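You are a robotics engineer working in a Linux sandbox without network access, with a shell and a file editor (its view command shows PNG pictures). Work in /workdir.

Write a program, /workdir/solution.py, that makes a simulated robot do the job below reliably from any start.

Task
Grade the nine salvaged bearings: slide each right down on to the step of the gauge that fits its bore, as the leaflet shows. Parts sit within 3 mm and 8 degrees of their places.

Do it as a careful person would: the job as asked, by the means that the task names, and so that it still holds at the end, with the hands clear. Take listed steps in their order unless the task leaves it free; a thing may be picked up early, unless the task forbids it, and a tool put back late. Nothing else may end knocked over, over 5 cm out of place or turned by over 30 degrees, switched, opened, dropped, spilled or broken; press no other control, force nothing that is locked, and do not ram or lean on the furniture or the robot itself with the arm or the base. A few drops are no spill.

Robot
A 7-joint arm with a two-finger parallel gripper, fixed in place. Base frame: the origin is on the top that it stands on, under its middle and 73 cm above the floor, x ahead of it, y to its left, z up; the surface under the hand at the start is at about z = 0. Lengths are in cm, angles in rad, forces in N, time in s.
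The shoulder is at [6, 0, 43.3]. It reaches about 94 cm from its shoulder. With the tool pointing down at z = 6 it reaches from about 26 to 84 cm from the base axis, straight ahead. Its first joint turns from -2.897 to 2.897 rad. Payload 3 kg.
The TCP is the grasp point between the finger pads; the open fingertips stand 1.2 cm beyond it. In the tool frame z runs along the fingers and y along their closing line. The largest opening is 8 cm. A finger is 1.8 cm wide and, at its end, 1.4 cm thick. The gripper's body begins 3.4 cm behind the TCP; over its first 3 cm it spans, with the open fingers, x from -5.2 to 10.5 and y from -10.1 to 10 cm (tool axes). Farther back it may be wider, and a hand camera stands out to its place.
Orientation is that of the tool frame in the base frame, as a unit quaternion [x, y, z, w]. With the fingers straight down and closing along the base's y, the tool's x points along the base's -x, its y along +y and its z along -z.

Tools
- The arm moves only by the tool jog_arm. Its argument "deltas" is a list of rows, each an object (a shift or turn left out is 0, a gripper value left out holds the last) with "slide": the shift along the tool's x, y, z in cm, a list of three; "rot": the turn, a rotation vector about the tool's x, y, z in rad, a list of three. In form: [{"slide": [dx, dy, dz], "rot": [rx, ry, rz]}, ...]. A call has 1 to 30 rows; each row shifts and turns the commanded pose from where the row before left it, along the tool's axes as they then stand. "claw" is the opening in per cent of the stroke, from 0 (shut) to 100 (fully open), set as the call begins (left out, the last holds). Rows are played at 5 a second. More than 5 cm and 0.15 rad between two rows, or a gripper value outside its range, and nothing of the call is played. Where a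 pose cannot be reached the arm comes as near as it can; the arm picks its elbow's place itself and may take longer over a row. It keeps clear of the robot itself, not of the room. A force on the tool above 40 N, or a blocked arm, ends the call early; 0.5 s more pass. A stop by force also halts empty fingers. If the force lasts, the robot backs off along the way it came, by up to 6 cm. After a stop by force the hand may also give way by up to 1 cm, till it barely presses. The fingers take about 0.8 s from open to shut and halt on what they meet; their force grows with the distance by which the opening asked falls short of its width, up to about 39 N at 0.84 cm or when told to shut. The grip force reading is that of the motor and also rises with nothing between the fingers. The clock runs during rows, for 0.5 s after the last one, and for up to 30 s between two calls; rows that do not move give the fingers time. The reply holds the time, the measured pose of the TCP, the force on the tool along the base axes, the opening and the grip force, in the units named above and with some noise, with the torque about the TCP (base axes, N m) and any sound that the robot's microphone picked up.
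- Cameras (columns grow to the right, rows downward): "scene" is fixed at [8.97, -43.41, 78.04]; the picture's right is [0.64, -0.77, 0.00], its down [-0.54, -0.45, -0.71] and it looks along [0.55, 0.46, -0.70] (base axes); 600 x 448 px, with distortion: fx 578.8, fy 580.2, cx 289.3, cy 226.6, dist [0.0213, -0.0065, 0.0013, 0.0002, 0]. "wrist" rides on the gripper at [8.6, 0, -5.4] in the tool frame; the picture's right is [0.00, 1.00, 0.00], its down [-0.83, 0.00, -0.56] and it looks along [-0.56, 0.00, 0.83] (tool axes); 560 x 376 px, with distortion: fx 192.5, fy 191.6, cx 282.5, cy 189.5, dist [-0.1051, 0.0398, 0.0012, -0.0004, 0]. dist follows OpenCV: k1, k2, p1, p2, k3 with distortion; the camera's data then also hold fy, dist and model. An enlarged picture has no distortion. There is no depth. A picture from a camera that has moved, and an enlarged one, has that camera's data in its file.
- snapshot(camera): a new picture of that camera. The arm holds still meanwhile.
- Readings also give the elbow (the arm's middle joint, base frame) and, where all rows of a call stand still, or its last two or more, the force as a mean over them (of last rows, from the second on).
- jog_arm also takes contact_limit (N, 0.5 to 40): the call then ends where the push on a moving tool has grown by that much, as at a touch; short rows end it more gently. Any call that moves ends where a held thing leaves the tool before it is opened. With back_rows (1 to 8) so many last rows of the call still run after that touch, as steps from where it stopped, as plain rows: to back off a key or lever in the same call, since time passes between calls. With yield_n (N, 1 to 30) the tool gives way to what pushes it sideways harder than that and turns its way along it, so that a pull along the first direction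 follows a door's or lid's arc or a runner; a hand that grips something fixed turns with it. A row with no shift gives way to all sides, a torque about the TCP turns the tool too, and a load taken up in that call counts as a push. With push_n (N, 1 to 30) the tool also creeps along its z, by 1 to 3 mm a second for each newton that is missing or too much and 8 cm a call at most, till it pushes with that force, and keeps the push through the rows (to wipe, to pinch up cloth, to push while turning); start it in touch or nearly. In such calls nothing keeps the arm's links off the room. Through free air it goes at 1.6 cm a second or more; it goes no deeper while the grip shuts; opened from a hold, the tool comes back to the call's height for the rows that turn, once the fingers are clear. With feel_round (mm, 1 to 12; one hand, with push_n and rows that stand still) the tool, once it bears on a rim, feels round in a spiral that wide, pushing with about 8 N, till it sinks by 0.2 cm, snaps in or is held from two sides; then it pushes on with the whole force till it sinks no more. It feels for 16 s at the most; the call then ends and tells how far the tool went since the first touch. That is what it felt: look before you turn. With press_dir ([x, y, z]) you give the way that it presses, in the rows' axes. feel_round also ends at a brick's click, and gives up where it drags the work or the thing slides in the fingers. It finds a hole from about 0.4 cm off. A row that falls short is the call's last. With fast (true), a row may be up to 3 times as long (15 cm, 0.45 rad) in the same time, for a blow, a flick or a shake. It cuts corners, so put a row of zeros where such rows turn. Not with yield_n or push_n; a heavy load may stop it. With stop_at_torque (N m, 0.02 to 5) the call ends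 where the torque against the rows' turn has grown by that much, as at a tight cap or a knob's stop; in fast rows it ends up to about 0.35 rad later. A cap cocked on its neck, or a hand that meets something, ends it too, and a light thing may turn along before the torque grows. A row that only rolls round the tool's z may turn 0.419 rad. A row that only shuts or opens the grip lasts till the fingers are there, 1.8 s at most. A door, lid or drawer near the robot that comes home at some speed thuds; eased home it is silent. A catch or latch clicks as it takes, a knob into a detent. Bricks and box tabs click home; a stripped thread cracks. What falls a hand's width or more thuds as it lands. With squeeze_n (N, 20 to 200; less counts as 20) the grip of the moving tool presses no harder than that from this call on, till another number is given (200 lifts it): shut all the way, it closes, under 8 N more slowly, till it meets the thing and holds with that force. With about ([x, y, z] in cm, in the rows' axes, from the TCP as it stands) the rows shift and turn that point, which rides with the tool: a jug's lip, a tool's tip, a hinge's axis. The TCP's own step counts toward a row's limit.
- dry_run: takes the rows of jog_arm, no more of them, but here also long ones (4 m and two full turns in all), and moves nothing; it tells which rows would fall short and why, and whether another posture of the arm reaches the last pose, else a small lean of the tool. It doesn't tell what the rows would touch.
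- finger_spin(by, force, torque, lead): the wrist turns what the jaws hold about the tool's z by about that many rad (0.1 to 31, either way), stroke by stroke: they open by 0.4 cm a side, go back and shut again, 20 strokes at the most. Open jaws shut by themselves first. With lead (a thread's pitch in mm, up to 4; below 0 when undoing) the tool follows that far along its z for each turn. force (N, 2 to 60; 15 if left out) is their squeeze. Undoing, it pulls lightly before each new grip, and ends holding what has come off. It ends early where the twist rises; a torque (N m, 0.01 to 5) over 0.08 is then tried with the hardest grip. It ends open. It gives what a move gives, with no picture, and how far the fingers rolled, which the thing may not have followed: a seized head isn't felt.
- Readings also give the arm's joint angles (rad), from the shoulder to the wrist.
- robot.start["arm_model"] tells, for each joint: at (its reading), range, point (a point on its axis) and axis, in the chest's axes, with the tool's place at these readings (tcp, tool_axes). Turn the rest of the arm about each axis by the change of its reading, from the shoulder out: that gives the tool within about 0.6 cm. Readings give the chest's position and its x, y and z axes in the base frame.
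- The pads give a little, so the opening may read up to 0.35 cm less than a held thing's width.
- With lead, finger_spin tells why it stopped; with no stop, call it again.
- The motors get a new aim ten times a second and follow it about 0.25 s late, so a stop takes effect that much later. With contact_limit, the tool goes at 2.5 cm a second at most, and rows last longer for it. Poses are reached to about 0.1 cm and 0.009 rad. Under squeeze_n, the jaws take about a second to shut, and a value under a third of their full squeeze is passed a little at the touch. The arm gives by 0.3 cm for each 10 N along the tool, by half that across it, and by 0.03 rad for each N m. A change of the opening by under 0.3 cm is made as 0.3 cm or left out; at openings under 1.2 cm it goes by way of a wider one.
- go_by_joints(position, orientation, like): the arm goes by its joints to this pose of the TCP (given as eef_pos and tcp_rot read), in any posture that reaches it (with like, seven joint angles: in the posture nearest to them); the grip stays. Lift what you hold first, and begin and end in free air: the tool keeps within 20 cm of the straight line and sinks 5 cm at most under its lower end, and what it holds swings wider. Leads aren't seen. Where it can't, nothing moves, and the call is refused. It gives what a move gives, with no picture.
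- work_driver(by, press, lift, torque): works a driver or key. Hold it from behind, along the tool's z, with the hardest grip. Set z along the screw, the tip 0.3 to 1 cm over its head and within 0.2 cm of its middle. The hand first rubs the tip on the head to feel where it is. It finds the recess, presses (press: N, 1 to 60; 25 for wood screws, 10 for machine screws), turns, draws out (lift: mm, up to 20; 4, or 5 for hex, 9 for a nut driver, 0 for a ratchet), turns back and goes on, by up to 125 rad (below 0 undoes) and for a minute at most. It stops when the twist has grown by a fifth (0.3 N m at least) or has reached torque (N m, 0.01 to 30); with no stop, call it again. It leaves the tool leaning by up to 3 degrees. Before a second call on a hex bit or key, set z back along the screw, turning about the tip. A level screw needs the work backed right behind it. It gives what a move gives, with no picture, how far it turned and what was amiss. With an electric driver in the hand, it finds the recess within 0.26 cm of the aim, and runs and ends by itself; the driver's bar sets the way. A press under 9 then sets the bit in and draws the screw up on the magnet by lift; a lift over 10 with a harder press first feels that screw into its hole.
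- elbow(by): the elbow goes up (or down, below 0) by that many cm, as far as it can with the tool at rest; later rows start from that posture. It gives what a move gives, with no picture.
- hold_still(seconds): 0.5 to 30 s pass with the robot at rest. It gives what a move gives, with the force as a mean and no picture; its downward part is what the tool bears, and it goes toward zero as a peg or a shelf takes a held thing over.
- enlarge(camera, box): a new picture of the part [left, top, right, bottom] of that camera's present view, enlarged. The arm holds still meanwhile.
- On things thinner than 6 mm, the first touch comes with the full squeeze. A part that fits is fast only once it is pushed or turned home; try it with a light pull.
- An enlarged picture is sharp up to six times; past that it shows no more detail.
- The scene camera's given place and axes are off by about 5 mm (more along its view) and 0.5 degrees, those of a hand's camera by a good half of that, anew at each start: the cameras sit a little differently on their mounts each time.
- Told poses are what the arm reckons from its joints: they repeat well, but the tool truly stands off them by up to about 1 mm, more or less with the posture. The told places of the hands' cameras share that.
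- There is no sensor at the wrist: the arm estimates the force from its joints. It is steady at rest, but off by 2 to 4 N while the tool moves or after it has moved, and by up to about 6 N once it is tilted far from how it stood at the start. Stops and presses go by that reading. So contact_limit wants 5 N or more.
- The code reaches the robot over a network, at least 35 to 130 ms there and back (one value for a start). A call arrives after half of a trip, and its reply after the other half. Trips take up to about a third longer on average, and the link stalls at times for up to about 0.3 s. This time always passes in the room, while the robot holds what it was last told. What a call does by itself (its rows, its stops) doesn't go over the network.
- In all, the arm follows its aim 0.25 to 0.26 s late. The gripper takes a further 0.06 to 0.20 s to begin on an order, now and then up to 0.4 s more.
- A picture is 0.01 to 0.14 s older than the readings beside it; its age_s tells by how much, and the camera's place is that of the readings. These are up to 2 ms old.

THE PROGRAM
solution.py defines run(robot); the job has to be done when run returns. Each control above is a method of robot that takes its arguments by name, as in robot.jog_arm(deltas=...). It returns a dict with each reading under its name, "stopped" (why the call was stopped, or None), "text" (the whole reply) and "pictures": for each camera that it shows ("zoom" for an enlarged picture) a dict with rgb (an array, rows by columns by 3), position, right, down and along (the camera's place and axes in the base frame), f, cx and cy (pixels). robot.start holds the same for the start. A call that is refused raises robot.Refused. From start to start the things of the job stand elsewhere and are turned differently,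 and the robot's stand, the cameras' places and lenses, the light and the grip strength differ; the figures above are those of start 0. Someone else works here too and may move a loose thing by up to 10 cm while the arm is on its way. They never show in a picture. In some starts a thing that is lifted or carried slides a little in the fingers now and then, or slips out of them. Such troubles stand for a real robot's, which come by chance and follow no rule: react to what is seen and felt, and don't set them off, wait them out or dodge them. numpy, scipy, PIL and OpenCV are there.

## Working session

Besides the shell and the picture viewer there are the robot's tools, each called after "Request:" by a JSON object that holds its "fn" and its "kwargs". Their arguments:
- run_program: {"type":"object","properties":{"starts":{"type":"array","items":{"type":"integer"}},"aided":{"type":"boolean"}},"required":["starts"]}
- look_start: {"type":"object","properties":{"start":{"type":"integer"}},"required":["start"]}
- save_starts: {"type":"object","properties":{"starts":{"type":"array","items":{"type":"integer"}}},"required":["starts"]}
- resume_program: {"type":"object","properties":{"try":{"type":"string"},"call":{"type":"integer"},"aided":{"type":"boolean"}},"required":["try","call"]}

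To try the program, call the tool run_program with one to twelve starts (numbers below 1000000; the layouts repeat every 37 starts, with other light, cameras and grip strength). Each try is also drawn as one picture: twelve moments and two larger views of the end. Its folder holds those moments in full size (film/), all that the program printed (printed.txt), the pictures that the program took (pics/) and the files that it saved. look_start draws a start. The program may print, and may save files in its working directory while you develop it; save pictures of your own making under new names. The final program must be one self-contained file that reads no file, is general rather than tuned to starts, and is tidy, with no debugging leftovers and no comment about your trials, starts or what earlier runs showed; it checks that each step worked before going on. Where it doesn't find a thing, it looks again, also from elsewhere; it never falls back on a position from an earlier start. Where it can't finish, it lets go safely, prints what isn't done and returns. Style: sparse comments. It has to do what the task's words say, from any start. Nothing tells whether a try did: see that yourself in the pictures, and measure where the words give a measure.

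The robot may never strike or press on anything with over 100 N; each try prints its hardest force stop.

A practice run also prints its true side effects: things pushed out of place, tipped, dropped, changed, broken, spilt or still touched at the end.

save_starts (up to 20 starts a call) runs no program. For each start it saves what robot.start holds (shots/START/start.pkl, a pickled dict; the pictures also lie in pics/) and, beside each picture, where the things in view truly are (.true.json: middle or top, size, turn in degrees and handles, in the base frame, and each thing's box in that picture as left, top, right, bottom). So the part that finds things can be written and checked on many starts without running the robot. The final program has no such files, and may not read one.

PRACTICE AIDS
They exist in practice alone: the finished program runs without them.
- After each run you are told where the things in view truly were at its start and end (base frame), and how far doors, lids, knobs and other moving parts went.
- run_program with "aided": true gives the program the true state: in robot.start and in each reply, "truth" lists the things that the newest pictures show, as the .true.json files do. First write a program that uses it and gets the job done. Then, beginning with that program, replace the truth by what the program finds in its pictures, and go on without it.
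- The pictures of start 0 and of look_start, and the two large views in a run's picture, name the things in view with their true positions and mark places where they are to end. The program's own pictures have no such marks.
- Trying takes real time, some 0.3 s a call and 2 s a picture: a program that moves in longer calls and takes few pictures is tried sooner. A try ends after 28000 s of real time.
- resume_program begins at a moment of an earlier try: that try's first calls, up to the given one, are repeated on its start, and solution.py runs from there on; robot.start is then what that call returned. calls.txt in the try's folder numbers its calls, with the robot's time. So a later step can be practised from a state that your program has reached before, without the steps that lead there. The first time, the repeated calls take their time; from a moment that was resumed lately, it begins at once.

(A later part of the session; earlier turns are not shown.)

```bash
cd /workdir/dev; cat p1_base.py p2_vision.py
```

```text
"""Grade nine bearings on the stepped gauge: large ones first, then medium, then small."""
import heapq
from collections import namedtuple
from contextlib import suppress
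from functools import cache, partial
from itertools import islice, product

import cv2
import numpy as np
from scipy.optimize import least_squares
from scipy.spatial.transform import Rotation

Kind = namedtuple('Kind', 'name colour post step bore outer width')
Ring = namedtuple('Ring', 'kind top normal score')
Pose = namedtuple('Pose', 'position axes')
Plan = namedtuple('Plan', 'cost option joints poses')

# In the leaflet's order; bore and outer are radii (cm).
KINDS = [
    Kind('large black', 'black', 0, 1, 1.50, 2.75, 1.3),
    Kind('large red', 'red', 1, 1, 1.25, 2.60, 1.5),
    Kind('large blue', 'blue', 2, 1, 1.10, 2.50, 1.4),
    Kind('medium red', 'red', 0, 2, 1.00, 2.10, 1.2),
    Kind('medium blue', 'blue', 1, 2, 0.85, 2.00, 1.2),
    Kind('medium black', 'black', 2, 2, 0.75, 1.75, 1.1),
    Kind('small blue', 'blue', 0, 3, 0.60, 1.60, 1.0),
    Kind('small black', 'black', 1, 3, 0.50, 1.50, 0.9),
    Kind('small red', 'red', 2, 3, 0.40, 1.20, 0.8),
]
BOARD = np.array([30.5, 14.5, 1.2])  # half length, half width, top
PLATE = np.array([12.5, 5.0, 2.8])
POST_PLACES = np.array([[-8.5, 0.5, 0], [0, 0.5, 0], [8.5, 0.5, 0]])
# For each post: the collar, then its three steps.
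STEP_TOPS = np.array([[3.6, 5.6, 7.5, 9.2], [3.6, 5.8, 7.7, 9.3], [3.6, 5.7, 7.5, 9.0]])
STEP_RADII = np.array([[1.8, 1.5, 1.0, 0.6], [1.55, 1.25, 0.85, 0.5], [1.4, 1.1, 0.75, 0.4]]) - 0.018
CHAMFER = 0.12
LEAFLET_FACE = np.array([[-21, -9.65, 0], [21, -9.65, 0], [21, 4.4, 26.5], [-21, 4.4, 26.5]])

UP = np.array([0.0, 0.0, 1.0])
TOOL_DOWN = np.diag([-1.0, 1.0, -1.0])
# The wrist camera in the tool frame; the columns are its right, down and along.
CAMERA = Pose(np.array([8.62, 0, -5.4]), np.array([[0, -0.8269, -0.5623], [1, 0, 0], [0, -0.5623, 0.8269]]))

TOUCH = 10  # N
# Side to look at the gauge from (rad), and distance.
CALIBRATION_VIEWS = [(-1.57, 30), (-1.57, 16), (1.57, 16), (2.3, 23), (-0.9, 21), (1.0, 26), (-2.3, 19)]
NUDGES = 0.08 * np.array([[0, 0, 0], [0, 0, 0], [1, 0, 0], [-1, 0, 0], [0, 1, 0], [0, -1, 0]])


class Retry(Exception):
    """A step did not work; look again and start it over."""


class Lost(Retry):
    """A bearing is nowhere to be seen."""


class Moved(Retry):
    """The gauge is not where it was measured."""


def unit(v):
    return v / np.maximum(np.linalg.norm(v, axis=-1, keepdims=True), 1e-9)


def turn(vector):
    return Rotation.from_rotvec(vector).as_matrix()


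def rotvec(matrix):
    return Rotation.from_matrix(matrix).as_rotvec()


def angle(a, b):
    return np.arccos(np.clip((unit(a) * unit(b)).sum(-1), -1, 1))


def tip_to(normal):
    """The smallest rotation that takes the z axis to the normal."""
    half = unit(normal + UP + [1e-7, 0, 0])
    return (2 * half[..., None] * half[..., None, :] - np.eye(3)) * [-1, -1, 1]


def hand_axes(heading, pitch):
    """Tool axes: pointing down, leant by pitch so that the camera rises, then turned about the vertical."""
    return turn(np.multiply.outer(heading, UP)) @ turn(np.multiply.outer(pitch, [0, 1, 0])) @ TOOL_DOWN


def heading_of(axes):
    return np.arctan2(-axes[..., 0, 1], axes[..., 1, 1])


def shifted(pose, shift):
    return Pose(pose.position + shift, pose.axes)


def middle_of(ring):
    return ring.top - ring.kind.width / 2 * ring.normal


def ring_in_base(ring, tool):
    return ring._replace(top=tool.position + tool.axes @ ring.top, normal=tool.axes @ ring.normal)


def ring_in_tool(ring, tool):
    return ring._replace(top=(ring.top - tool.position) @ tool.axes, normal=ring.normal @ tool.axes)


def placed(pose, points):
    """Points of a thing that stands at pose = (x, y, yaw), in the base frame."""
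    return np.asarray(points, float) @ turn(pose[2] * UP).T + [pose[0], pose[1], 0]


def local(pose, points):
    return (points - [pose[0], pose[1], 0]) @ turn(pose[2] * UP)


def spokes(count):
    a = np.linspace(0, 2 * np.pi, count, endpoint=False)
    return np.stack([np.cos(a), np.sin(a), 0 * a], 1)


def grid(*axes):
    return np.stack(np.meshgrid(*axes, indexing='ij'), -1).reshape(-1, len(axes))


def span(half, step):
    n = int(round(half / step))
    return np.arange(-n, n + 1) * step


class Picture:
    def __init__(self, data, mount=np.zeros(6), offset=0):
        self.data = data
        self.rgb = cv2.GaussianBlur(np.asarray(data['rgb'], np.float32), (0, 0), 0.8)
        self.size = np.array(self.rgb.shape[1::-1])
        self.focal = np.array([data['f'], data.get('fy', data['f'])])
        self.centre = np.array([data['cx'], data['cy']])
        self.told_position = np.array(data['position'], float) - offset
        self.told_axes = turn(rotvec(np.stack([data['right'], data['down'], data['along']], 1)))
        self.remount(mount)

    def remount(self, mount):
        self.position = self.told_position + self.told_axes @ mount[:3]
        self.axes = self.told_axes @ turn(mount[3:])

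    def tool(self):
        axes = self.told_axes @ CAMERA.axes.T
        return Pose(self.told_position - axes @ CAMERA.position, axes)

    def project(self, points):
        rays = (points - self.position) @ self.axes
        xy = np.clip(rays[..., :2] / np.maximum(rays[..., 2:], 1e-6), -9, 9)
        if self.data.get('dist') is not None:
            k1, k2, p1, p2, k3 = self.data['dist']
            x, y = xy[..., 0], xy[..., 1]
            r = x * x + y * y
            gain = 1 + r * (k1 + r * (k2 + r * k3))
            xy = np.stack([x * gain + 2 * p1 * x * y + p2 * (r + 2 * x * x),
                           y * gain + 2 * p2 * x * y + p1 * (r + 2 * y * y)], -1)
        return xy * self.focal + self.centre

    def shows(self, pixels, border=3):
        return ((pixels >= border) & (pixels < self.size - 1 - border)).all(-1)

    def scale(self, point):
        return self.focal[0] / np.maximum((point - self.position) @ self.axes[:, 2], 1.0)

    def sample(self, pixels, image=None):
        pixels = pixels.astype(np.float32)
        return cv2.remap(self.rgb if image is None else image, pixels[..., 0], pixels[..., 1],
                         cv2.INTER_LINEAR, borderMode=cv2.BORDER_REPLICATE)

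    def across(self, points, tangents):
        pixels = self.project(points)
        along = unit(self.project(points + 0.01 * tangents) - pixels)
        return pixels, along[..., ::-1] * [1, -1]

    def edges(self, pixels, normals, reach):
        """Offset and strength of the best edge within reach along each normal."""
        steps = span(reach + 1, 0.5)
        line = self.sample(pixels[:, None] + steps[:, None] * normals[:, None])
        slope = np.linalg.norm(line[:, 2:] - line[:, :-2], axis=2)
        left, mid, right = slope[:, :-2], slope[:, 1:-1], slope[:, 2:]
        steps = steps[2:-2]
        merit = np.sqrt(mid) * ((mid >= left) & (mid > right)) * np.exp(-(steps / reach) ** 2)
        best = np.arange(len(pixels)), merit.argmax(1)
        bend = np.minimum(left[best] - 2 * mid[best] + right[best], -1e-6)
        offset = steps[best[1]] + np.clip(0.25 * (left[best] - right[best]) / bend, -0.5, 0.5)
        return offset, mid[best] * (merit[best] > 0) * self.shows(pixels)

    def edge_match(self, pixels, normals, width):
        """How well each row of points lies on edges, from 0 to 1."""
        step = self.sample(pixels + width * normals) - self.sample(pixels - width * normals)
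        return (np.sqrt(np.minimum(np.linalg.norm(step, axis=-1) / 80, 1)) * self.shows(pixels)).mean(-1)


def fit_edges(picture, model, guess, reaches, stiffness):
    """Fit parameters to the picture's edges. model(x) gives points and their tangents; the stiffness pulls x to 0."""
    x = np.array(guess, float)
    for reach in reaches:
        pixels, normals = picture.across(*model(x))
        offset, strength = picture.edges(pixels, normals, reach)
        effect = np.array([((picture.project(model(x + d)[0]) - pixels) * normals).sum(1) for d in 1e-4 * np.eye(len(x))]) / 1e-4
        weight = 1.0 * (strength > 3.5)
        for _ in range(6):
            step = np.linalg.solve(effect * weight @ effect.T + stiffness, effect @ (weight * offset) - stiffness @ x)
            weight = (strength > 3.5) / np.hypot(1, (offset - step @ effect) / 0.4)
        x += step
    return x


def on_edges(picture, points, tangents):
    pixels, normals = picture.across(points, tangents)
    offset, strength = picture.edges(pixels, normals, 2.5)
    return (strength > 3.5) * np.exp(-(offset / 0.9) ** 2)


def outline_pairs(corners, margin, count):
    """Points just inside and just outside a rectangle's sides."""
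    inside, outside = [], []
    for i in range(4):
        a, b, c = corners[i], corners[(i + 1) % 4], corners[(i + 2) % 4]
        line = a + np.linspace(0.1, 0.9, count)[:, None] * (b - a)
        inside.append(line + margin * unit(c - b))
        outside.append(line - margin * unit(c - b))
    return np.concatenate(inside), np.concatenate(outside)


def rectangle(size):
    return size * np.array([[-1, -1, 1], [1, -1, 1], [1, 1, 1], [-1, 1, 1]])


def outline_scores(pictures, corners, contrast, poses, margin, count):
    points = np.concatenate(outline_pairs(corners, margin, count))
    scores = []
    for chunk in np.array_split(poses, len(poses) // 4000 + 1):
        world = points @ turn(chunk[:, 2:] * UP).transpose(0, 2, 1) + (chunk * [1, 1, 0])[:, None]
        total, seen = 0, 0
        for picture in pictures:
            pixels = picture.project(world)
            inside, outside = np.split(np.log(picture.sample(pixels) + 5), 2, axis=1)
            valid = np.logical_and(*np.split(picture.shows(pixels), 2, axis=1))
            total = total + np.tanh(contrast(inside - outside)) * valid
            seen = seen + valid
        scores.append((total / np.maximum(seen, 1)).mean(1))
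    return np.concatenate(scores)


def fit_outline(pictures, corners, contrast, poses, step, finest):
    """The best of the poses for a flat rectangle, refined, and its score."""
    pose = poses[outline_scores(pictures, corners, contrast, poses, step, 6).argmax()]
    lever = np.abs(corners[:, 0]).max()
    while step > finest:
        step /= 2
        poses = pose + grid(*[span(3, 1)] * 3) * [step, step, step / lever]
        scores = outline_scores(pictures, corners, contrast, poses, 1.5 * step, 16)
        pose = poses[scores.argmax()]
    return pose, outline_scores(pictures, corners, contrast, pose[None], 1.0, 16)[0]


def green_on_orange(change):
    return np.minimum((change[..., 1] - change[..., 0]) / 0.2, -change[..., 0] / 0.3)


def orange_on_wood(change):
    return (change[..., 0] + change[..., 1] - change[..., 2]) / 0.4


def white_on_room(change):
    return np.minimum(change[..., 2], change[..., 1]) / 0.6


def find_plate(picture):
    poses = grid(span(90, 2), span(90, 2), np.radians(np.arange(0, 180, 10)))
    poses = poses[picture.shows(picture.project(poses * [1, 1, 0] + PLATE[2] * UP))]
    poses = poses[np.abs(np.hypot(poses[:, 0], poses[:, 1]) - 55) < 35]
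    if not len(poses):
        return None, 0.0
    return fit_outline([picture], rectangle(PLATE), green_on_orange, poses, 2.0, 0.2)


def find_leaflet(pictures, gauge):
    beside = grid(span(22, 2), np.arange(18, 44, 2.0), np.radians(span(30, 5)))
    poses = np.c_[placed(gauge, beside * [1, 1, 0])[:, :2], beside[:, 2] + gauge[2]]
    return fit_outline(pictures, LEAFLET_FACE, white_on_room, poses, 2.0, 0.15)


def find_board(pictures, gauge):
    poses = gauge + grid(span(10, 1), span(10, 1), np.radians(span(10, 2)))
    return fit_outline(pictures, rectangle(BOARD), orange_on_wood, poses, 1.0, 0.1)


def post_edges(post, foot, camera, first_step=1):
    """The chamfers' circles that the camera can see, relative to the post's foot."""
    out = spokes(40)
    radii, tops = STEP_RADII[post], STEP_TOPS[post]
    eye = camera - foot
    points, tangents = [], []
    for step in range(first_step, 4):
        flat = out * (radii[step] - CHAMFER) + tops[step] * UP
        rim = out * radii[step] + (tops[step] - CHAMFER) * UP
        facing = (unit(out + UP) * unit(eye - rim)).sum(1)
        for circle, seen in (flat, np.abs(facing - 0.1) > 0.15), (rim, facing > 0.25):
            for above in range(step + 1, 4):
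                for z in np.linspace(tops[above - 1], tops[above], 6):
                    crossing = circle + (eye - circle) * ((z - circle[0, 2]) / (eye[2] - circle[0, 2]))
                    seen = seen & (np.linalg.norm(crossing[:, :2], axis=1) > radii[above] + 0.03)
            points.append(circle[seen])
            tangents.append(np.cross(UP, out)[seen])
    return np.concatenate(points), np.concatenate(tangents)


def locate_post(picture, post, foot, search, depth, first_step=1):
    """The post's foot and the fit's score. It is sought so far across and along the line of sight."""
    points, tangents = post_edges(post, foot, picture.position, first_step)
    normals = picture.across(points + foot, tangents)[1]
    sight = tip_to(unit(picture.position - foot - 7 * UP))
    pixel = 1 / picture.scale(foot + 7 * UP)
    shifts = grid(span(search, 2 * pixel), span(search, 2 * pixel), span(depth, 0.3)) @ sight.T
    scores = [picture.edge_match(picture.project(points + foot + chunk[:, None]), normals, 1.2)
              for chunk in np.array_split(shifts, len(shifts) // 4000 + 1)]
    start = foot + shifts[np.concatenate(scores).argmax()]
    points, tangents = post_edges(post, start, picture.position, first_step)
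    stiffness = sight * [0.01, 0.01, (0.03 + depth) ** -3] @ sight.T
    found = foot + fit_edges(picture, lambda x: (points + foot + x, tangents), start - foot, (3, 2, 2), stiffness)
    return found, on_edges(picture, points + found, tangents).mean()


def calibrate(sightings, gauge):
    """From (picture, post, foot) sightings: the camera's error on its mount, the gauge's pose, and each misfit in cm."""
    seen = []
    for picture, post, foot in sightings:
        points = post_edges(post, foot, picture.position)[0][::6]
        seen.append((points, picture.project(points + foot), picture.scale(foot + 7.5 * UP)))

    def misfits(x):
        for (picture, post, _), (points, pixels, scale) in zip(sightings, seen):
            picture.remount(x[:6])
            yield (picture.project(points + placed(x[6:], POST_PLACES[post])) - pixels).ravel() / scale / np.sqrt(len(points))

    def residuals(x):
        return np.concatenate([*misfits(x), 0.025 * x[:3] / 0.3, 0.025 * x[3:6] / 0.006])

    x = least_squares(residuals, np.r_[np.zeros(6), gauge], x_scale='jac').x
    return x[:6], x[6:], np.array([np.linalg.norm(misfit) for misfit in misfits(x)])


def face_radii(kind):
    """Edges on a bearing's face: the outer rim, the seal's two borders and the bore's rim."""
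    race = 0.207 * (kind.outer - kind.bore)
    return np.array([kind.outer - 0.06, kind.outer - race, kind.bore + race, kind.bore + 0.06])


def face_edges(kind, top, normal, count=48):
    frame = np.swapaxes(tip_to(normal), -1, -2)
    out = spokes(count)
    points = (face_radii(kind)[:, None, None] * out).reshape(-1, 3)
    return top[..., None, :] + points @ frame, np.tile(out[:, [1, 0, 2]] * [-1, 1, 0], (4, 1)) @ frame


def has_colour(picture, kind, tops, normals):
    band = face_radii(kind)[1:3].mean() * spokes(24) @ tip_to(normals).transpose(0, 2, 1)
    red, green, blue = np.log(picture.sample(picture.project(tops[:, None] + band)) + 5).transpose(2, 0, 1)
    colours = np.select([np.median(red - green, 1) > 0.48, np.median(blue - green, 1) > 0.04], ['red', 'blue'], 'black')
    return colours == kind.colour


def fit_ring(picture, guess, reaches):
    kind, frame = guess.kind, tip_to(guess.normal)

    def pose(x):
        return guess.top + x[:3], unit(frame @ [x[3], x[4], 1])

    top, normal = pose(fit_edges(picture, lambda x: face_edges(kind, *pose(x)), np.zeros(5), reaches, np.diag([1, 1, 1, 20, 20])))
    rim, outer, inner, bore = on_edges(picture, *face_edges(kind, top, normal)).reshape(4, -1).mean(1)
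    valid = angle(normal, picture.position - top) < 1.2 and has_colour(picture, kind, top[None], normal[None])[0]
    return Ring(kind, top, normal, valid * (0.7 * np.sqrt(outer * inner) + 0.3 * np.sqrt(rim * bore)))


def find_ellipses(picture):
    """Ellipses along the zero crossings of band-passed brightness and colour."""
    red, green, blue = np.log(picture.rgb + 12).transpose(2, 0, 1)
    found = []
    for channel in green, red - green, blue - red:
        for fine, wide in (0.6, 2.5), (1.2, 7.0):
            band = cv2.GaussianBlur(channel, (0, 0), fine) - cv2.GaussianBlur(channel, (0, 0), wide)
            for level in -0.04, 0.04:
                contours = cv2.findContours((band > level).astype(np.uint8), cv2.RETR_LIST, cv2.CHAIN_APPROX_NONE)[0]
                for contour in contours:
                    n = len(contour)
                    if n < 28:
                        continue
                    pieces = [(0, n)] + [(i * n // 6, n // 2) for i in range(6) if n >= 80]
                    pieces += [(i * n // 8, n // 4) for i in range(8) if n >= 200]
                    for first, length in pieces:
                        arc = np.roll(contour[:, 0], -first, 0)[:length].astype(np.float32)
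                        (x, y), (a, b), tilt = cv2.fitEllipse(arc)
                        if not 8 < max(a, b) < picture.size[0] or min(a, b) < 0.33 * max(a, b) or length < 0.6 * (a + b):
                            continue
                        cos, sin = np.cos(np.radians(tilt)), np.sin(np.radians(tilt))
                        axes = np.array([[cos, -sin], [sin, cos]])
                        miss = np.hypot(*((arc - [x, y]) @ axes / [a, b]).T).std() * min(a, b)
                        if miss < 0.45 + 0.004 * max(a, b):
                            found.append((miss / np.sqrt(length), np.array([x, y]), axes * [a / 2, b / 2]))
                            if length == n:
                                break
    ellipses, kept = [], np.zeros((0, 3))
    for _, middle, shape in sorted(found, key=lambda item: item[0]):
        key = np.r_[middle, np.linalg.norm(shape)]
        if (np.linalg.norm(kept - key, axis=1) > 0.8 + 0.02 * key[2]).all():
            ellipses.append((middle, shape))
            kept = np.r_[kept, key[None]]
    return ellipses


def circle_poses(picture, middle, shape):
    """The two circles of radius 1 that look like this ellipse: (centre seen from the camera, normal)."""
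    to_unit = np.linalg.inv(shape) @ np.c_[np.diag(picture.focal), picture.centre - middle]
    (neg, low, high), axes = np.linalg.eigh(to_unit.T @ to_unit - np.outer(UP, UP))
    a, b = np.sqrt(max(high - low, 0) / (high - neg)), np.sqrt((low - neg) / (high - neg))
    poses = []
    for sign in 1, -1:
        normal = sign * a * axes[:, 2] + b * axes[:, 0]
        centre = (sign * a * neg * axes[:, 2] + b * high * axes[:, 0]) / np.sqrt(-neg * high)
        centre = centre * np.sign(centre[2])
        poses.append((picture.axes @ centre, picture.axes @ normal * -np.sign(normal @ centre)))
    return poses


def look_alike(picture, a, b):
    """Whether two rings would be one and the same in this picture."""
    sizes = [ring.kind.outer / np.linalg.norm(ring.top - picture.position) for ring in (a, b)]
    return (a.kind.colour == b.kind.colour and abs(np.log(sizes[0] / sizes[1])) < 0.15
            and angle(a.top - picture.position, b.top - picture.position) < 0.5 * sizes[0])


def find_rings(picture, kinds, doubt):
    """Bearings of these kinds in the picture, best first. doubt(ring) tells how far a pose is from a possible one."""
    circles = [pose for ellipse in find_ellipses(picture) for pose in circle_poses(picture, *ellipse)]
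    if not circles:
        return []
    centres, normals = map(np.array, zip(*circles))
    guesses = []
    for kind in kinds:
        for radius in face_radii(kind)[:3]:
            tops = picture.position + radius * centres
            widths = np.maximum(1.0, 0.04 * picture.scale(tops))[:, None, None]
            scores = picture.edge_match(*picture.across(*face_edges(kind, tops, normals, 24)), widths)
            likely = (scores > 0.3) & (tops[:, 2] > -2) & has_colour(picture, kind, tops, normals)
            guesses += [Ring(kind, tops[i], normals[i], scores[i]) for i in np.flatnonzero(likely)]
    rings, tried = [], []
    for guess in sorted(guesses, key=lambda ring: -ring.score):
        distance = np.linalg.norm(guess.top - picture.position)
        if any(ring.score > 0.8 and angle(ring.top - picture.position, guess.top - picture.position) * distance
               < guess.kind.bore and not look_alike(picture, ring, guess) for ring in rings):
            continue
        alike = [g for g in tried if g.kind == guess.kind and look_alike(picture, g, guess)]
        if len(alike) > 3 or sum(angle(g.normal, guess.normal) < 0.2 for g in alike) > 1 or doubt(guess) > 0.3 + 0.08 * distance:
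            continue
        tried.append(guess)
        ring = fit_ring(picture, guess, (3, 3, 2, 2))
        if ring.score > 0.5 and doubt(ring) < 0.3 + 0.02 * distance:
            rings.append(ring)
    return sorted(rings, key=lambda ring: 0.1 * (angle(ring.normal, UP) + doubt(ring)) - ring.score)
```

```bash
cd /workdir/dev; cat p3_world.py p4_plan.py
```

```text
def box_distance(points, low, high):
    gap = np.maximum(low - points, points - high)
    return np.linalg.norm(np.maximum(gap, 0), axis=-1) + np.minimum(gap.max(-1), 0)


def disc_distance(points, top, normal, radius, depth):
    offset = points - top
    height = offset @ normal
    out = np.sqrt(np.maximum((offset * offset).sum(-1) - height ** 2, 0)) - radius
    over = np.abs(height + depth / 2) - depth / 2
    return np.hypot(np.maximum(out, 0), np.maximum(over, 0)) + np.minimum(np.maximum(out, over), 0)


def box_points(low, high, spacing, padding):
    """Rows of (x, y, z, padding) all over a box."""
    points = grid(*[np.linspace(a, b, int(np.ceil((b - a) / spacing)) + 1) for a, b in zip(low, high)])
    points = points[(np.isclose(points, low) | np.isclose(points, high)).any(1)]
    return np.c_[points, np.full(len(points), padding)]


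HAND_BODY = np.concatenate([
    box_points([-1.7, -10.2, -3.4], [1.7, 10.2, -3.4], 1.03, 0.1),
    box_points([-2.1, -10.2, -6.5], [2.1, 10.2, -4.6], 2.1, 0.25),
    box_points([-2.6, -10.2, -11.0], [2.6, 10.2, -8.5], 2.7, 0.5),
    box_points([-5.2, -2.0, -8.2], [-3.0, 2.0, -4.6], 2.0, 0.4),
    box_points([7.8, -1.3, -8.3], [11.0, 1.3, -4.9], 1.8, 0.3),
    [[x, 0, -10.5 + 0.35 * x, 1.5] for x in (3, 5, 7)],
    [[0, y, -13, 2.5] for y in (-7, 8)],
    [[0, 0, z, 4.8] for z in (-14, -17, -20, -23)],
])


def hand_points(opening, held=None):
    side = opening / 2
    finger = np.concatenate([box_points([-0.9, side, -0.6], [0.9, side + 1.4, 1.2], 0.7, 0),
                             box_points([-1.05, side, -3.4], [1.05, side + 2.6, -1.2], 1.2, 0.1)])
    parts = [HAND_BODY, finger, finger * [1, -1, 1, 1]]
    if held is not None:
        disc = grid(span(1, 0.25), span(1, 0.25), [0]) * held.kind.outer
        disc = disc[np.linalg.norm(disc, axis=1) <= held.kind.outer] @ tip_to(held.normal).T
        parts.append(np.c_[disc + held.top - held.kind.width * held.normal, np.full(len(disc), 0.1)])
    return np.concatenate(parts)


def underside(ring):
    out = spokes(24) @ tip_to(ring.normal).T
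    radii = np.linspace(ring.kind.bore + 0.1, ring.kind.outer - 0.03, 3)
    return ring.top - ring.kind.width * ring.normal + np.concatenate([r * out for r in radii])


class World:
    """What is known to stand on the table, as signed distances."""

    def __init__(self):
        self.gauge = self.board = self.leaflet = None
        self.loose, self.last_seen, self.seated = {}, {}, []

    def feet(self):
        return placed(self.gauge, POST_PLACES)

    def seat(self, kind):
        return Ring(kind, self.feet()[kind.post] + (STEP_TOPS[kind.post, kind.step - 1] + kind.width) * UP, UP, 1)

    def is_seated(self, ring):
        return np.linalg.norm(ring.top - self.seat(ring.kind).top) < 0.22 and angle(ring.normal, UP) < 0.1

    def to_ground(self, points):
        if self.board is None:
            return points[..., 2]
        return np.minimum(points[..., 2], box_distance(local(self.board, points), -BOARD, BOARD))

    def to_parts(self, points, padding=0.0, skip=None):
        """Distance to the gauge and the bearings, less the padding, up to 3 cm."""
        distance = np.full(points.shape[:-1], 3.0)
        low = points[..., 2] - padding < STEP_TOPS.max() + 3
        if self.gauge is None or not low.any():
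            return distance
        points, padding = points[low], np.broadcast_to(padding, low.shape)[low]
        discs = [(foot + top * UP, UP, radius, top) for foot, tops, radii in zip(self.feet(), STEP_TOPS, STEP_RADII)
                 for top, radius in zip(tops, radii)]
        discs += [(ring.top, ring.normal, ring.kind.outer, ring.kind.width)
                  for ring in [*self.loose.values(), *map(self.seat, self.seated)] if ring.kind != skip]
        nearest = box_distance(local(self.gauge, points), -PLATE, PLATE)
        reach = 3 + padding.max()
        bounds = points.min(0) - reach, points.max(0) + reach
        for disc, away in zip(discs, box_distance(np.array([disc[0] for disc in discs]), *bounds)):
            if away < disc[2] + 1.5:
                nearest = np.minimum(nearest, disc_distance(points, *disc))
        distance[low] = np.minimum(nearest - padding, 3)
        return distance

    def to_leaflet(self, points):
        if self.leaflet is None:
            return points[..., 2] - LEAFLET_FACE[2, 2]
        points = local(self.leaflet, points)
        low, high = LEAFLET_FACE[0], LEAFLET_FACE[2]
        front = (points - low) @ unit(np.cross([1, 0, 0], high - low))
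        return np.maximum(front, box_distance(points, low, np.array([high[0], -low[1], high[2]])))

    @staticmethod
    def to_stand(points):
        plate = box_distance(points, np.array([-19, -13, 7]), np.array([15, 21.5, 10]))
        column = np.hypot(points[..., 0] - 6, points[..., 1]) - 8.4
        return np.minimum(plate, np.maximum(column, points[..., 2] - 52))

    def to_tall(self, points):
        return np.minimum(self.to_leaflet(points) - 1.0, self.to_stand(points) - 0.5)

    def room(self, points, padding, skip=None):
        """The least room that each row of points has to the ground, and to everything else."""
        rest = np.minimum(self.to_parts(points, padding, skip), self.to_tall(points) - padding)
        return (self.to_ground(points) - padding).min(-1), rest.min(-1)

    def doubt(self, ring):
        """How far the ring is from resting on something, be it another bearing that it hides."""
        points = underside(ring)
        gap = np.minimum(self.to_ground(points), self.to_parts(points, skip=ring.kind)).min()
        return min(abs(gap), abs(gap - 1.2) + 0.2)

    def settled(self, ring):
        """The ring, levelled if it nearly is, and set on the ground if it nearly touches it."""
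        if angle(ring.normal, UP) < 0.05:
            ring = ring._replace(normal=UP)
        gap = self.to_ground(underside(ring)).min()
        return ring._replace(top=ring.top - gap * ring.normal) if gap < 0.2 else ring


class Arm:
    def __init__(self, robot):
        self.robot = robot
        model, chest = robot.start['arm_model'], np.array(robot.start['chest position'])
        self.zero = np.array(model['at'])
        self.pivots, self.hinges = np.array(model['point']) + chest, unit(np.array(model['axis']))
        self.home = Pose(np.array(model['tcp']) + chest, turn(rotvec(np.array(model['tool_axes']).T)))
        # Near its limits the arm swings its elbow out.
        self.limits = np.array(model['range']).T + np.array([[0.1, 0.1, 0.1, 0.5, 0.1, 0.15, 0.12], [-0.11] * 7])
        self.aim = None
        self.read(robot.start)

    def read(self, reply):
        """Take in a reply. Rows start from the commanded pose, which is tracked here as the aim."""
        self.pose = Pose(np.array(reply['eef_pos'], float), Rotation.from_quat(reply['tcp_rot']).as_matrix())
        self.joints, self.width = np.array(reply['joint angles'], float), reply['width']
        if self.aim is None or reply['stopped']:
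            self.aim = self.pose
        miss, twist = self.pose.position - self.aim.position, rotvec(self.pose.axes @ self.aim.axes.T)
        gain = 0.4 if np.linalg.norm(miss) < 0.11 and np.linalg.norm(twist) < 0.014 else 1.0
        self.aim = Pose(self.aim.position + gain * miss, turn(gain * twist) @ self.aim.axes)
        return not reply['stopped'] and np.linalg.norm(miss) < 0.5 and np.linalg.norm(twist) < 0.05

    def forward(self, joints):
        """Tool poses, joint pivots and joint axes for rows of joint angles."""
        axes, shift = np.tile(np.eye(3), (len(joints), 1, 1)), 0
        pivots, hinges = [], []
        for j in range(7):
            pivots.append(axes @ self.pivots[j] + shift)
            hinges.append(axes @ self.hinges[j])
            axes = axes @ turn(np.outer(joints[:, j] - self.zero[j], self.hinges[j]))
            shift = pivots[-1] - axes @ self.pivots[j]
        return Pose(axes @ self.home.position + shift, axes @ self.home.axes), np.stack(pivots, 1), np.stack(hinges, 1)

    def solve(self, goals, seeds=None):
        """Joint angles with the elbow up for rows of poses, and how strained they are (infinite if out of reach)."""
        if seeds is None:
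            wrist = goals.position - 20 * goals.axes[:, :, 2]
            azimuth = np.arctan2(wrist[:, 1], wrist[:, 0] - self.pivots[0, 0])
            seeds = np.tile([0, 0.4, 0, 1.9, 0, 0.9, 0], (len(azimuth), 1))
            seeds[:, 0], seeds[:, 6] = azimuth, (azimuth - heading_of(goals.axes) + 3.93) % (2 * np.pi) - 3.93
        joints = np.clip(seeds, *self.limits)
        for pull in [2.0] * 10 + [0.5] * 5 + [0.0] * 10:
            tool, pivots, hinges = self.forward(joints)
            error = np.c_[goals.position - tool.position, 20 * rotvec(goals.axes @ tool.axes.transpose(0, 2, 1))]
            effect = np.concatenate([np.cross(hinges, tool.position[:, None] - pivots), 20 * hinges], 2)
            ease = pull * np.array([0, 0, 4, 0, 1, 0, 0])
            step = np.linalg.solve(effect @ effect.transpose(0, 2, 1) + np.diag(ease + 0.5),
                                   effect @ error[..., None] - (ease * joints)[..., None])[..., 0]
            joints = np.clip(joints + step / np.maximum(1, np.abs(step).max(1, keepdims=True) / 0.4), *self.limits)
        spare = np.minimum(joints - self.limits[0], self.limits[1] - joints)
        strain = (3 * np.maximum(0.3 - spare, 0).sum(1) + 2 * np.maximum(0.35 - joints[:, 5], 0)
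                  + 0.4 * np.abs(joints[:, 4]) + np.abs(joints[:, 2]))
        return joints, np.where(np.linalg.norm(error, axis=1) < 0.05, strain, np.inf)

    def rows(self, poses, step=4.0, twist=0.13):
        rows, start = [], self.aim
        for pose in poses:
            shift, spin = pose.position - start.position, rotvec(start.axes.T @ pose.axes)
            count = int(np.ceil(max(np.linalg.norm(shift) / step, np.linalg.norm(spin) / twist, 1)))
            rows += [{'slide': (shift @ start.axes @ turn(spin * i / count) / count).tolist(), 'rot': (spin / count).tolist()}
                     for i in range(count)]
            start = pose
        return rows

    def can_follow(self, poses):
        poses = poses[::-(len(poses) // 30 + 1)][::-1]
        try:
            return 'would fall short' not in self.robot.dry_run(deltas=self.rows(poses, np.inf, np.inf))
        except self.robot.Refused:
            return False

    def move(self, poses, step=4.0, **options):
        """Go through the poses on straight lines; False if stopped or short of them."""
        rows = self.rows(poses, step)
        for first in range(0, len(rows), 30):
            for row in rows[first:first + 30]:
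                self.aim = Pose(self.aim.position + self.aim.axes @ row['slide'], self.aim.axes @ turn(row['rot']))
            if not self.read(self.robot.jog_arm(deltas=rows[first:first + 30], **options)):
                return False
        return True

    def raise_elbow(self, joints):
        """Bring the elbow back up if it has drifted away from where this posture has it."""
        planned, actual = self.forward(np.array([joints, self.joints]))[1][:, 3]
        if np.linalg.norm(planned - actual) > 7 and planned[2] > actual[2] + 0.5:
            with suppress(self.robot.Refused):
                self.read(self.robot.elbow(by=float(planned[2] - actual[2])))

    def grip(self, opening):
        self.read(self.robot.jog_arm(deltas=[{'slide': [0, 0, 0]}] * 6, claw=min(100.0, float(12.5 * opening))))
HEADINGS = np.radians(np.arange(-180, 180, 15))
PITCHES = np.radians(np.arange(10, 86, 5))


def opening_for(kind):
    return 2 * kind.outer + 1.1


def grasped(kind, pitch):
    """The bearing in the tool frame, gripped so that the pads end just above its underside."""
    axes = hand_axes(0.0, pitch)
    corner = axes @ [-0.9, 0, 1.2]
    top = [max(corner[0] - 0.3, 0), 0, corner[2] - 0.15 + kind.width]
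    return Ring(kind, top @ axes, UP @ axes, 1)


def way_in(goal, along_fingers):
    """Standoff, knee and goal of a grasp; the way in is plumb or along the fingers."""
    knee = shifted(goal, 1.8 * UP)
    return [shifted(knee, 6 * (-goal.axes[:, 2] if along_fingers else UP)), knee, goal]


def square_grasp(ring, option):
    heading, pitch, along_fingers = option
    axes = tip_to(ring.normal) @ hand_axes(heading, pitch)
    return way_in(Pose(ring.top - axes @ grasped(ring.kind, pitch).top, axes), along_fingers)


def skew_grasp(ring, option):
    """A grasp by two opposite points of the rims, for a leaning bearing that leaves no room for a square one."""
    heading, pitch, along_fingers, roll = option
    axes = turn(heading * UP) @ turn([roll, 0, 0]) @ hand_axes(0.0, pitch)
    kind, normal = ring.kind, ring.normal @ axes
    contact = kind.outer * unit([0, 1, 0] - normal[1] * normal) + np.sign(normal[1]) * kind.width / 2 * normal
    inside = np.array([abs(contact[0]) - 0.65, 0, 0.95 - abs(contact[2])])
    return way_in(Pose(middle_of(ring) - axes @ inside, axes), along_fingers)


def adjusted_grasp(plan, old, new):
    """The plan's poses, carried along from the old ring to the new one."""
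    goal, change = plan.poses[-1], tip_to(new.normal) @ tip_to(old.normal).T
    return way_in(Pose(new.top + change @ (goal.position - old.top), change @ goal.axes), plan.option[2])


def stand_in(held, normal):
    """A bearing that faces this way and whose underside is level with the held one's lowest point."""
    low = ((underside(held) - middle_of(held)) @ normal).min()
    return held._replace(top=middle_of(held) + (low + held.kind.width) * normal, normal=normal)


def carrying(held, heading, top):
    """The tool pose that holds the bearing level with its top there."""
    axes = turn(heading * UP) @ tip_to(TOOL_DOWN @ held.normal).T @ TOOL_DOWN
    return Pose(top - axes @ held.top, axes)


def placing_poses(held, top, clear, option):
    """Standoff (with the place in the camera's view), hover and goal for bringing the bearing's top there."""
    heading, short = option
    hover = carrying(held, heading, np.r_[top[:2], clear + 0.8 + held.kind.width])
    ahead = -turn(heading * UP)[:, 0]
    camera = ahead @ hover.axes @ (CAMERA.position - held.top)
    back = max(camera, camera + 1.65 * (held.kind.outer - camera) + 2)
    return [shifted(hover, 1.3 * UP - back * ahead), hover, carrying(held, heading, top + short * UP)]


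def stacked(poses):
    return Pose(*map(np.array, zip(*poses)))


def along(poses):
    """Closely spaced poses on the lines between poses that share their axes."""
    return stacked([Pose(position, a.axes) for a, b in zip(poses, poses[1:]) for position in
                    np.linspace(a.position, b.position, int(np.linalg.norm(b.position - a.position) / 0.9) + 2)])


class Planner:
    def __init__(self, arm, world):
        self.arm, self.world = arm, world

    def hand_room(self, poses, points, skip=None):
        cloud = poses.position[:, None] + points[:, :3] @ poses.axes.transpose(0, 2, 1)
        return self.world.room(cloud, points[:, 3], skip)

    def arm_room(self, joints):
        _, pivots, hinges = self.arm.forward(joints)
        elbow, wrist, side = pivots[:, 3], pivots[:, 5], 6 * hinges[:, 5]
        balls = [wrist + share * (elbow - wrist) for share in (0, 0.2, 0.4)] + [wrist + side, wrist - side]
        return np.minimum(*self.world.room(np.stack(balls, 1), 6.0))

    def hidden(self, pose, target, radius):
        """How far the stand or the leaflet come into the camera's view of the target."""
        eye = pose.position + pose.axes @ CAMERA.position
        share = np.linspace(0.2, 1, 17)
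        line = target + share[:, None] * (eye - target)
        return max((radius * (1 - share) - self.world.to_tall(line) - 1).max(), 0)

    def ranked(self, options, lines, costs, judge):
        """Plans for the reachable options, cheapest first. judge(option, poses) adds to the cost and may be slow."""
        joints, strain = self.arm.solve(stacked([poses[-1] for poses in lines]))
        first, more = self.arm.solve(stacked([poses[0] for poses in lines]), joints)
        costs = costs + strain + 0.5 * more + 0.1 * np.abs(first - self.arm.joints).sum(1)
        costs[np.minimum(self.arm_room(joints), self.arm_room(first)) < 0] = np.inf
        queue = sorted((cost, False, i) for i, cost in enumerate(costs))
        while queue and queue[0][0] < np.inf:
            cost, judged, i = heapq.heappop(queue)
            if judged:
                yield Plan(cost, options[i], first[i], lines[i])
            else:
                heapq.heappush(queue, (cost + judge(options[i], lines[i]), True, i))

    def views(self, target, direction, distance, points):
        options = grid(HEADINGS, np.radians([5, 20, 35, 50, 65]), np.radians([3, 20]))
        heading, pitch, rise = options.T
        axes = hand_axes(heading, pitch)
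        sights = np.einsum('nij,nj->ni', axes @ CAMERA.axes, np.c_[0 * rise, -np.sin(rise), np.cos(rise)])
        lines = [[Pose(*pose)] for pose in zip(target - distance * sights - axes @ CAMERA.position, axes)]

        def judge(option, poses):
            if min(self.hand_room(stacked(poses), points)) < 1.2:
                return np.inf
            return self.hidden(poses[0], target, 5)

        return self.ranked(options, lines, 5 * angle(-sights, direction) + 0.5 * rise, judge)

    def grasp_cost(self, ring, option, poses):
        line, points = along(poses), hand_points(opening_for(ring.kind))
        ground, rest = self.hand_room(line, points, ring.kind)
        cloud = line.position[:, None] + points[:, :3] @ poses[0].axes.T
        own = disc_distance(cloud, ring.top, ring.normal, ring.kind.outer, ring.kind.width)
        on_post = np.linalg.norm((self.world.feet() - ring.top)[:, :2], axis=1).min() < ring.kind.outer
        if ground.min() < 0.05 or rest.min() < 0.05 or own.min() < 0.25 or on_post and option[2]:
            return np.inf
        return 3 * max(0.9 - rest.min(), 0) + 2 * self.hidden(poses[0], ring.top, ring.kind.outer)

    def square_grasps(self, ring):
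        kind = ring.kind
        options = grid(HEADINGS, PITCHES, [0, 1])
        onward = {}

        def judge(option, poses):
            cost, pitch = self.grasp_cost(ring, option, poses), option[1]
            if cost < np.inf and pitch not in onward:
                plan = next(self.seatings(grasped(kind, pitch)), None)
                onward[pitch] = 20 if plan is None else 0.5 * plan.cost
            return cost + onward.get(pitch, 0)

        lines = [square_grasp(ring, option) for option in options]
        slope = np.abs([poses[0].axes[2, 1] for poses in lines])
        liked = np.radians(45 if kind.step == 1 else 35)
        return self.ranked(options, lines, 2 * np.abs(options[:, 1] - liked) + 0.4 * options[:, 2] + 3 * slope, judge)

    def skew_grasps(self, ring):
        options = grid(HEADINGS, PITCHES[:10], [0, 1], np.radians(span(15, 7.5)))
        lines = [skew_grasp(ring, option) for option in options]
        skew = np.abs([poses[0].axes[:, 1] @ ring.normal for poses in lines])
        return self.ranked(options, lines, np.where(skew < 0.5, 8 * skew, np.inf), partial(self.grasp_cost, ring))

    def grasps(self, ring):
        yield from islice(self.square_grasps(ring), 15)
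        yield from self.skew_grasps(ring)

    def placings(self, held, top, clear):
        options = grid(HEADINGS, [0, 0.5, 1.0])

        def judge(option, poses):
            ground, rest = self.hand_room(along(poses), hand_points(opening_for(held.kind)), held.kind)
            if ground.min() < 0 or rest.min() < 0.05:
                return np.inf
            return 3 * max(0.45 - rest.min(), 0)

        return self.ranked(options, [placing_poses(held, top, clear, option) for option in options], 4 * options[:, 1], judge)

    def seatings(self, held):
        return self.placings(held, self.world.seat(held.kind).top, STEP_TOPS[held.kind.post, 3])

    def detours(self, joints):
        """The posture itself and higher ones to get there from."""
        tool = self.arm.forward(joints[None])[0]
        rises = np.array([[2.5], [5], [8], [12], [18], [27]]) * UP
        raised, strain = self.arm.solve(Pose(tool.position + rises, np.repeat(tool.axes, 6, 0)), np.tile(joints, (6, 1)))
        high = np.array([joints[0], -0.05, 0, 2.2, 0, 0.9, joints[6]])
        return [joints, *raised[strain < np.inf], *[joints + share * (high - joints) for share in (0.35, 0.7, 1)]]

    def straightened(self, joints):
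        """Postures between the same ends that keep the tool on a line and its tilt steady, or None."""
        position, axes = self.arm.forward(joints)[0]
        share = np.linspace(0, 1, len(joints))[:, None]
        swing = np.diff(np.unwrap(heading_of(axes))).sum() * UP
        rest = rotvec(axes[0].T @ turn(-swing) @ axes[-1])
        line = Pose(position[0] + share * (position[-1] - position[0]), turn(share * swing) @ axes[0] @ turn(share * rest))
        joints, strain = self.arm.solve(line, joints)
        return joints if strain.max() < np.inf and np.abs(np.diff(joints[1:], axis=0)).max(initial=0) < 0.3 else None

    def route(self, goal, points, straight):
        """Tool poses on a clear way to this posture, or None."""
        ends = np.array([self.arm.joints, goal])

        def survey(joints):
            tool = self.arm.forward(joints)[0]
            return tool, np.minimum(np.minimum(*self.hand_room(tool, points)), self.arm_room(joints))

        end_tools, end_rooms = survey(ends)

        @cache
        def leg(a, b):
            joints = np.linspace(a, b, int(np.abs(np.subtract(b, a)) @ [36, 36, 18, 24, 12, 12, 6]) + 2)
            joints = self.straightened(joints) if straight else joints
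            if joints is None:
                return None
            tool, room = survey(joints)
            away = np.linalg.norm(tool.position[:, None] - end_tools.position, axis=2)
            clear = (room >= np.minimum((end_rooms - 0.15 + 0.15 * away).min(1), 2.2)).all()
            return thinned([Pose(*pose) for pose in zip(*tool)]) if clear else None

        count = 5 if straight else None
        ways = np.array([[ends[0], a, b, goal] for a, b in product(self.detours(ends[0])[:count], self.detours(goal)[:count])])
        for way in ways[np.linalg.norm(np.diff(ways, axis=1) * [2, 2, 1, 2, 1, 1, 0.5], axis=2).sum(1).argsort()]:
            steps = [(tuple(a), tuple(b)) for a, b in zip(way, way[1:]) if (a != b).any()]
            if all(leg(*step) for step in steps):
                return [pose for step in steps for pose in leg(*step)]
        return None


def thinned(poses):
    """As few of these poses as make rows of full length, and a halt at the last."""
    kept = [poses[0]]
    for pose, following in zip(poses[1:], poses[2:]):
        if (np.linalg.norm(following.position - kept[-1].position) > 4
                or np.linalg.norm(rotvec(following.axes @ kept[-1].axes.T)) > 0.13):
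            kept.append(pose)
    return kept[1:] + [poses[-1]] * 2
```

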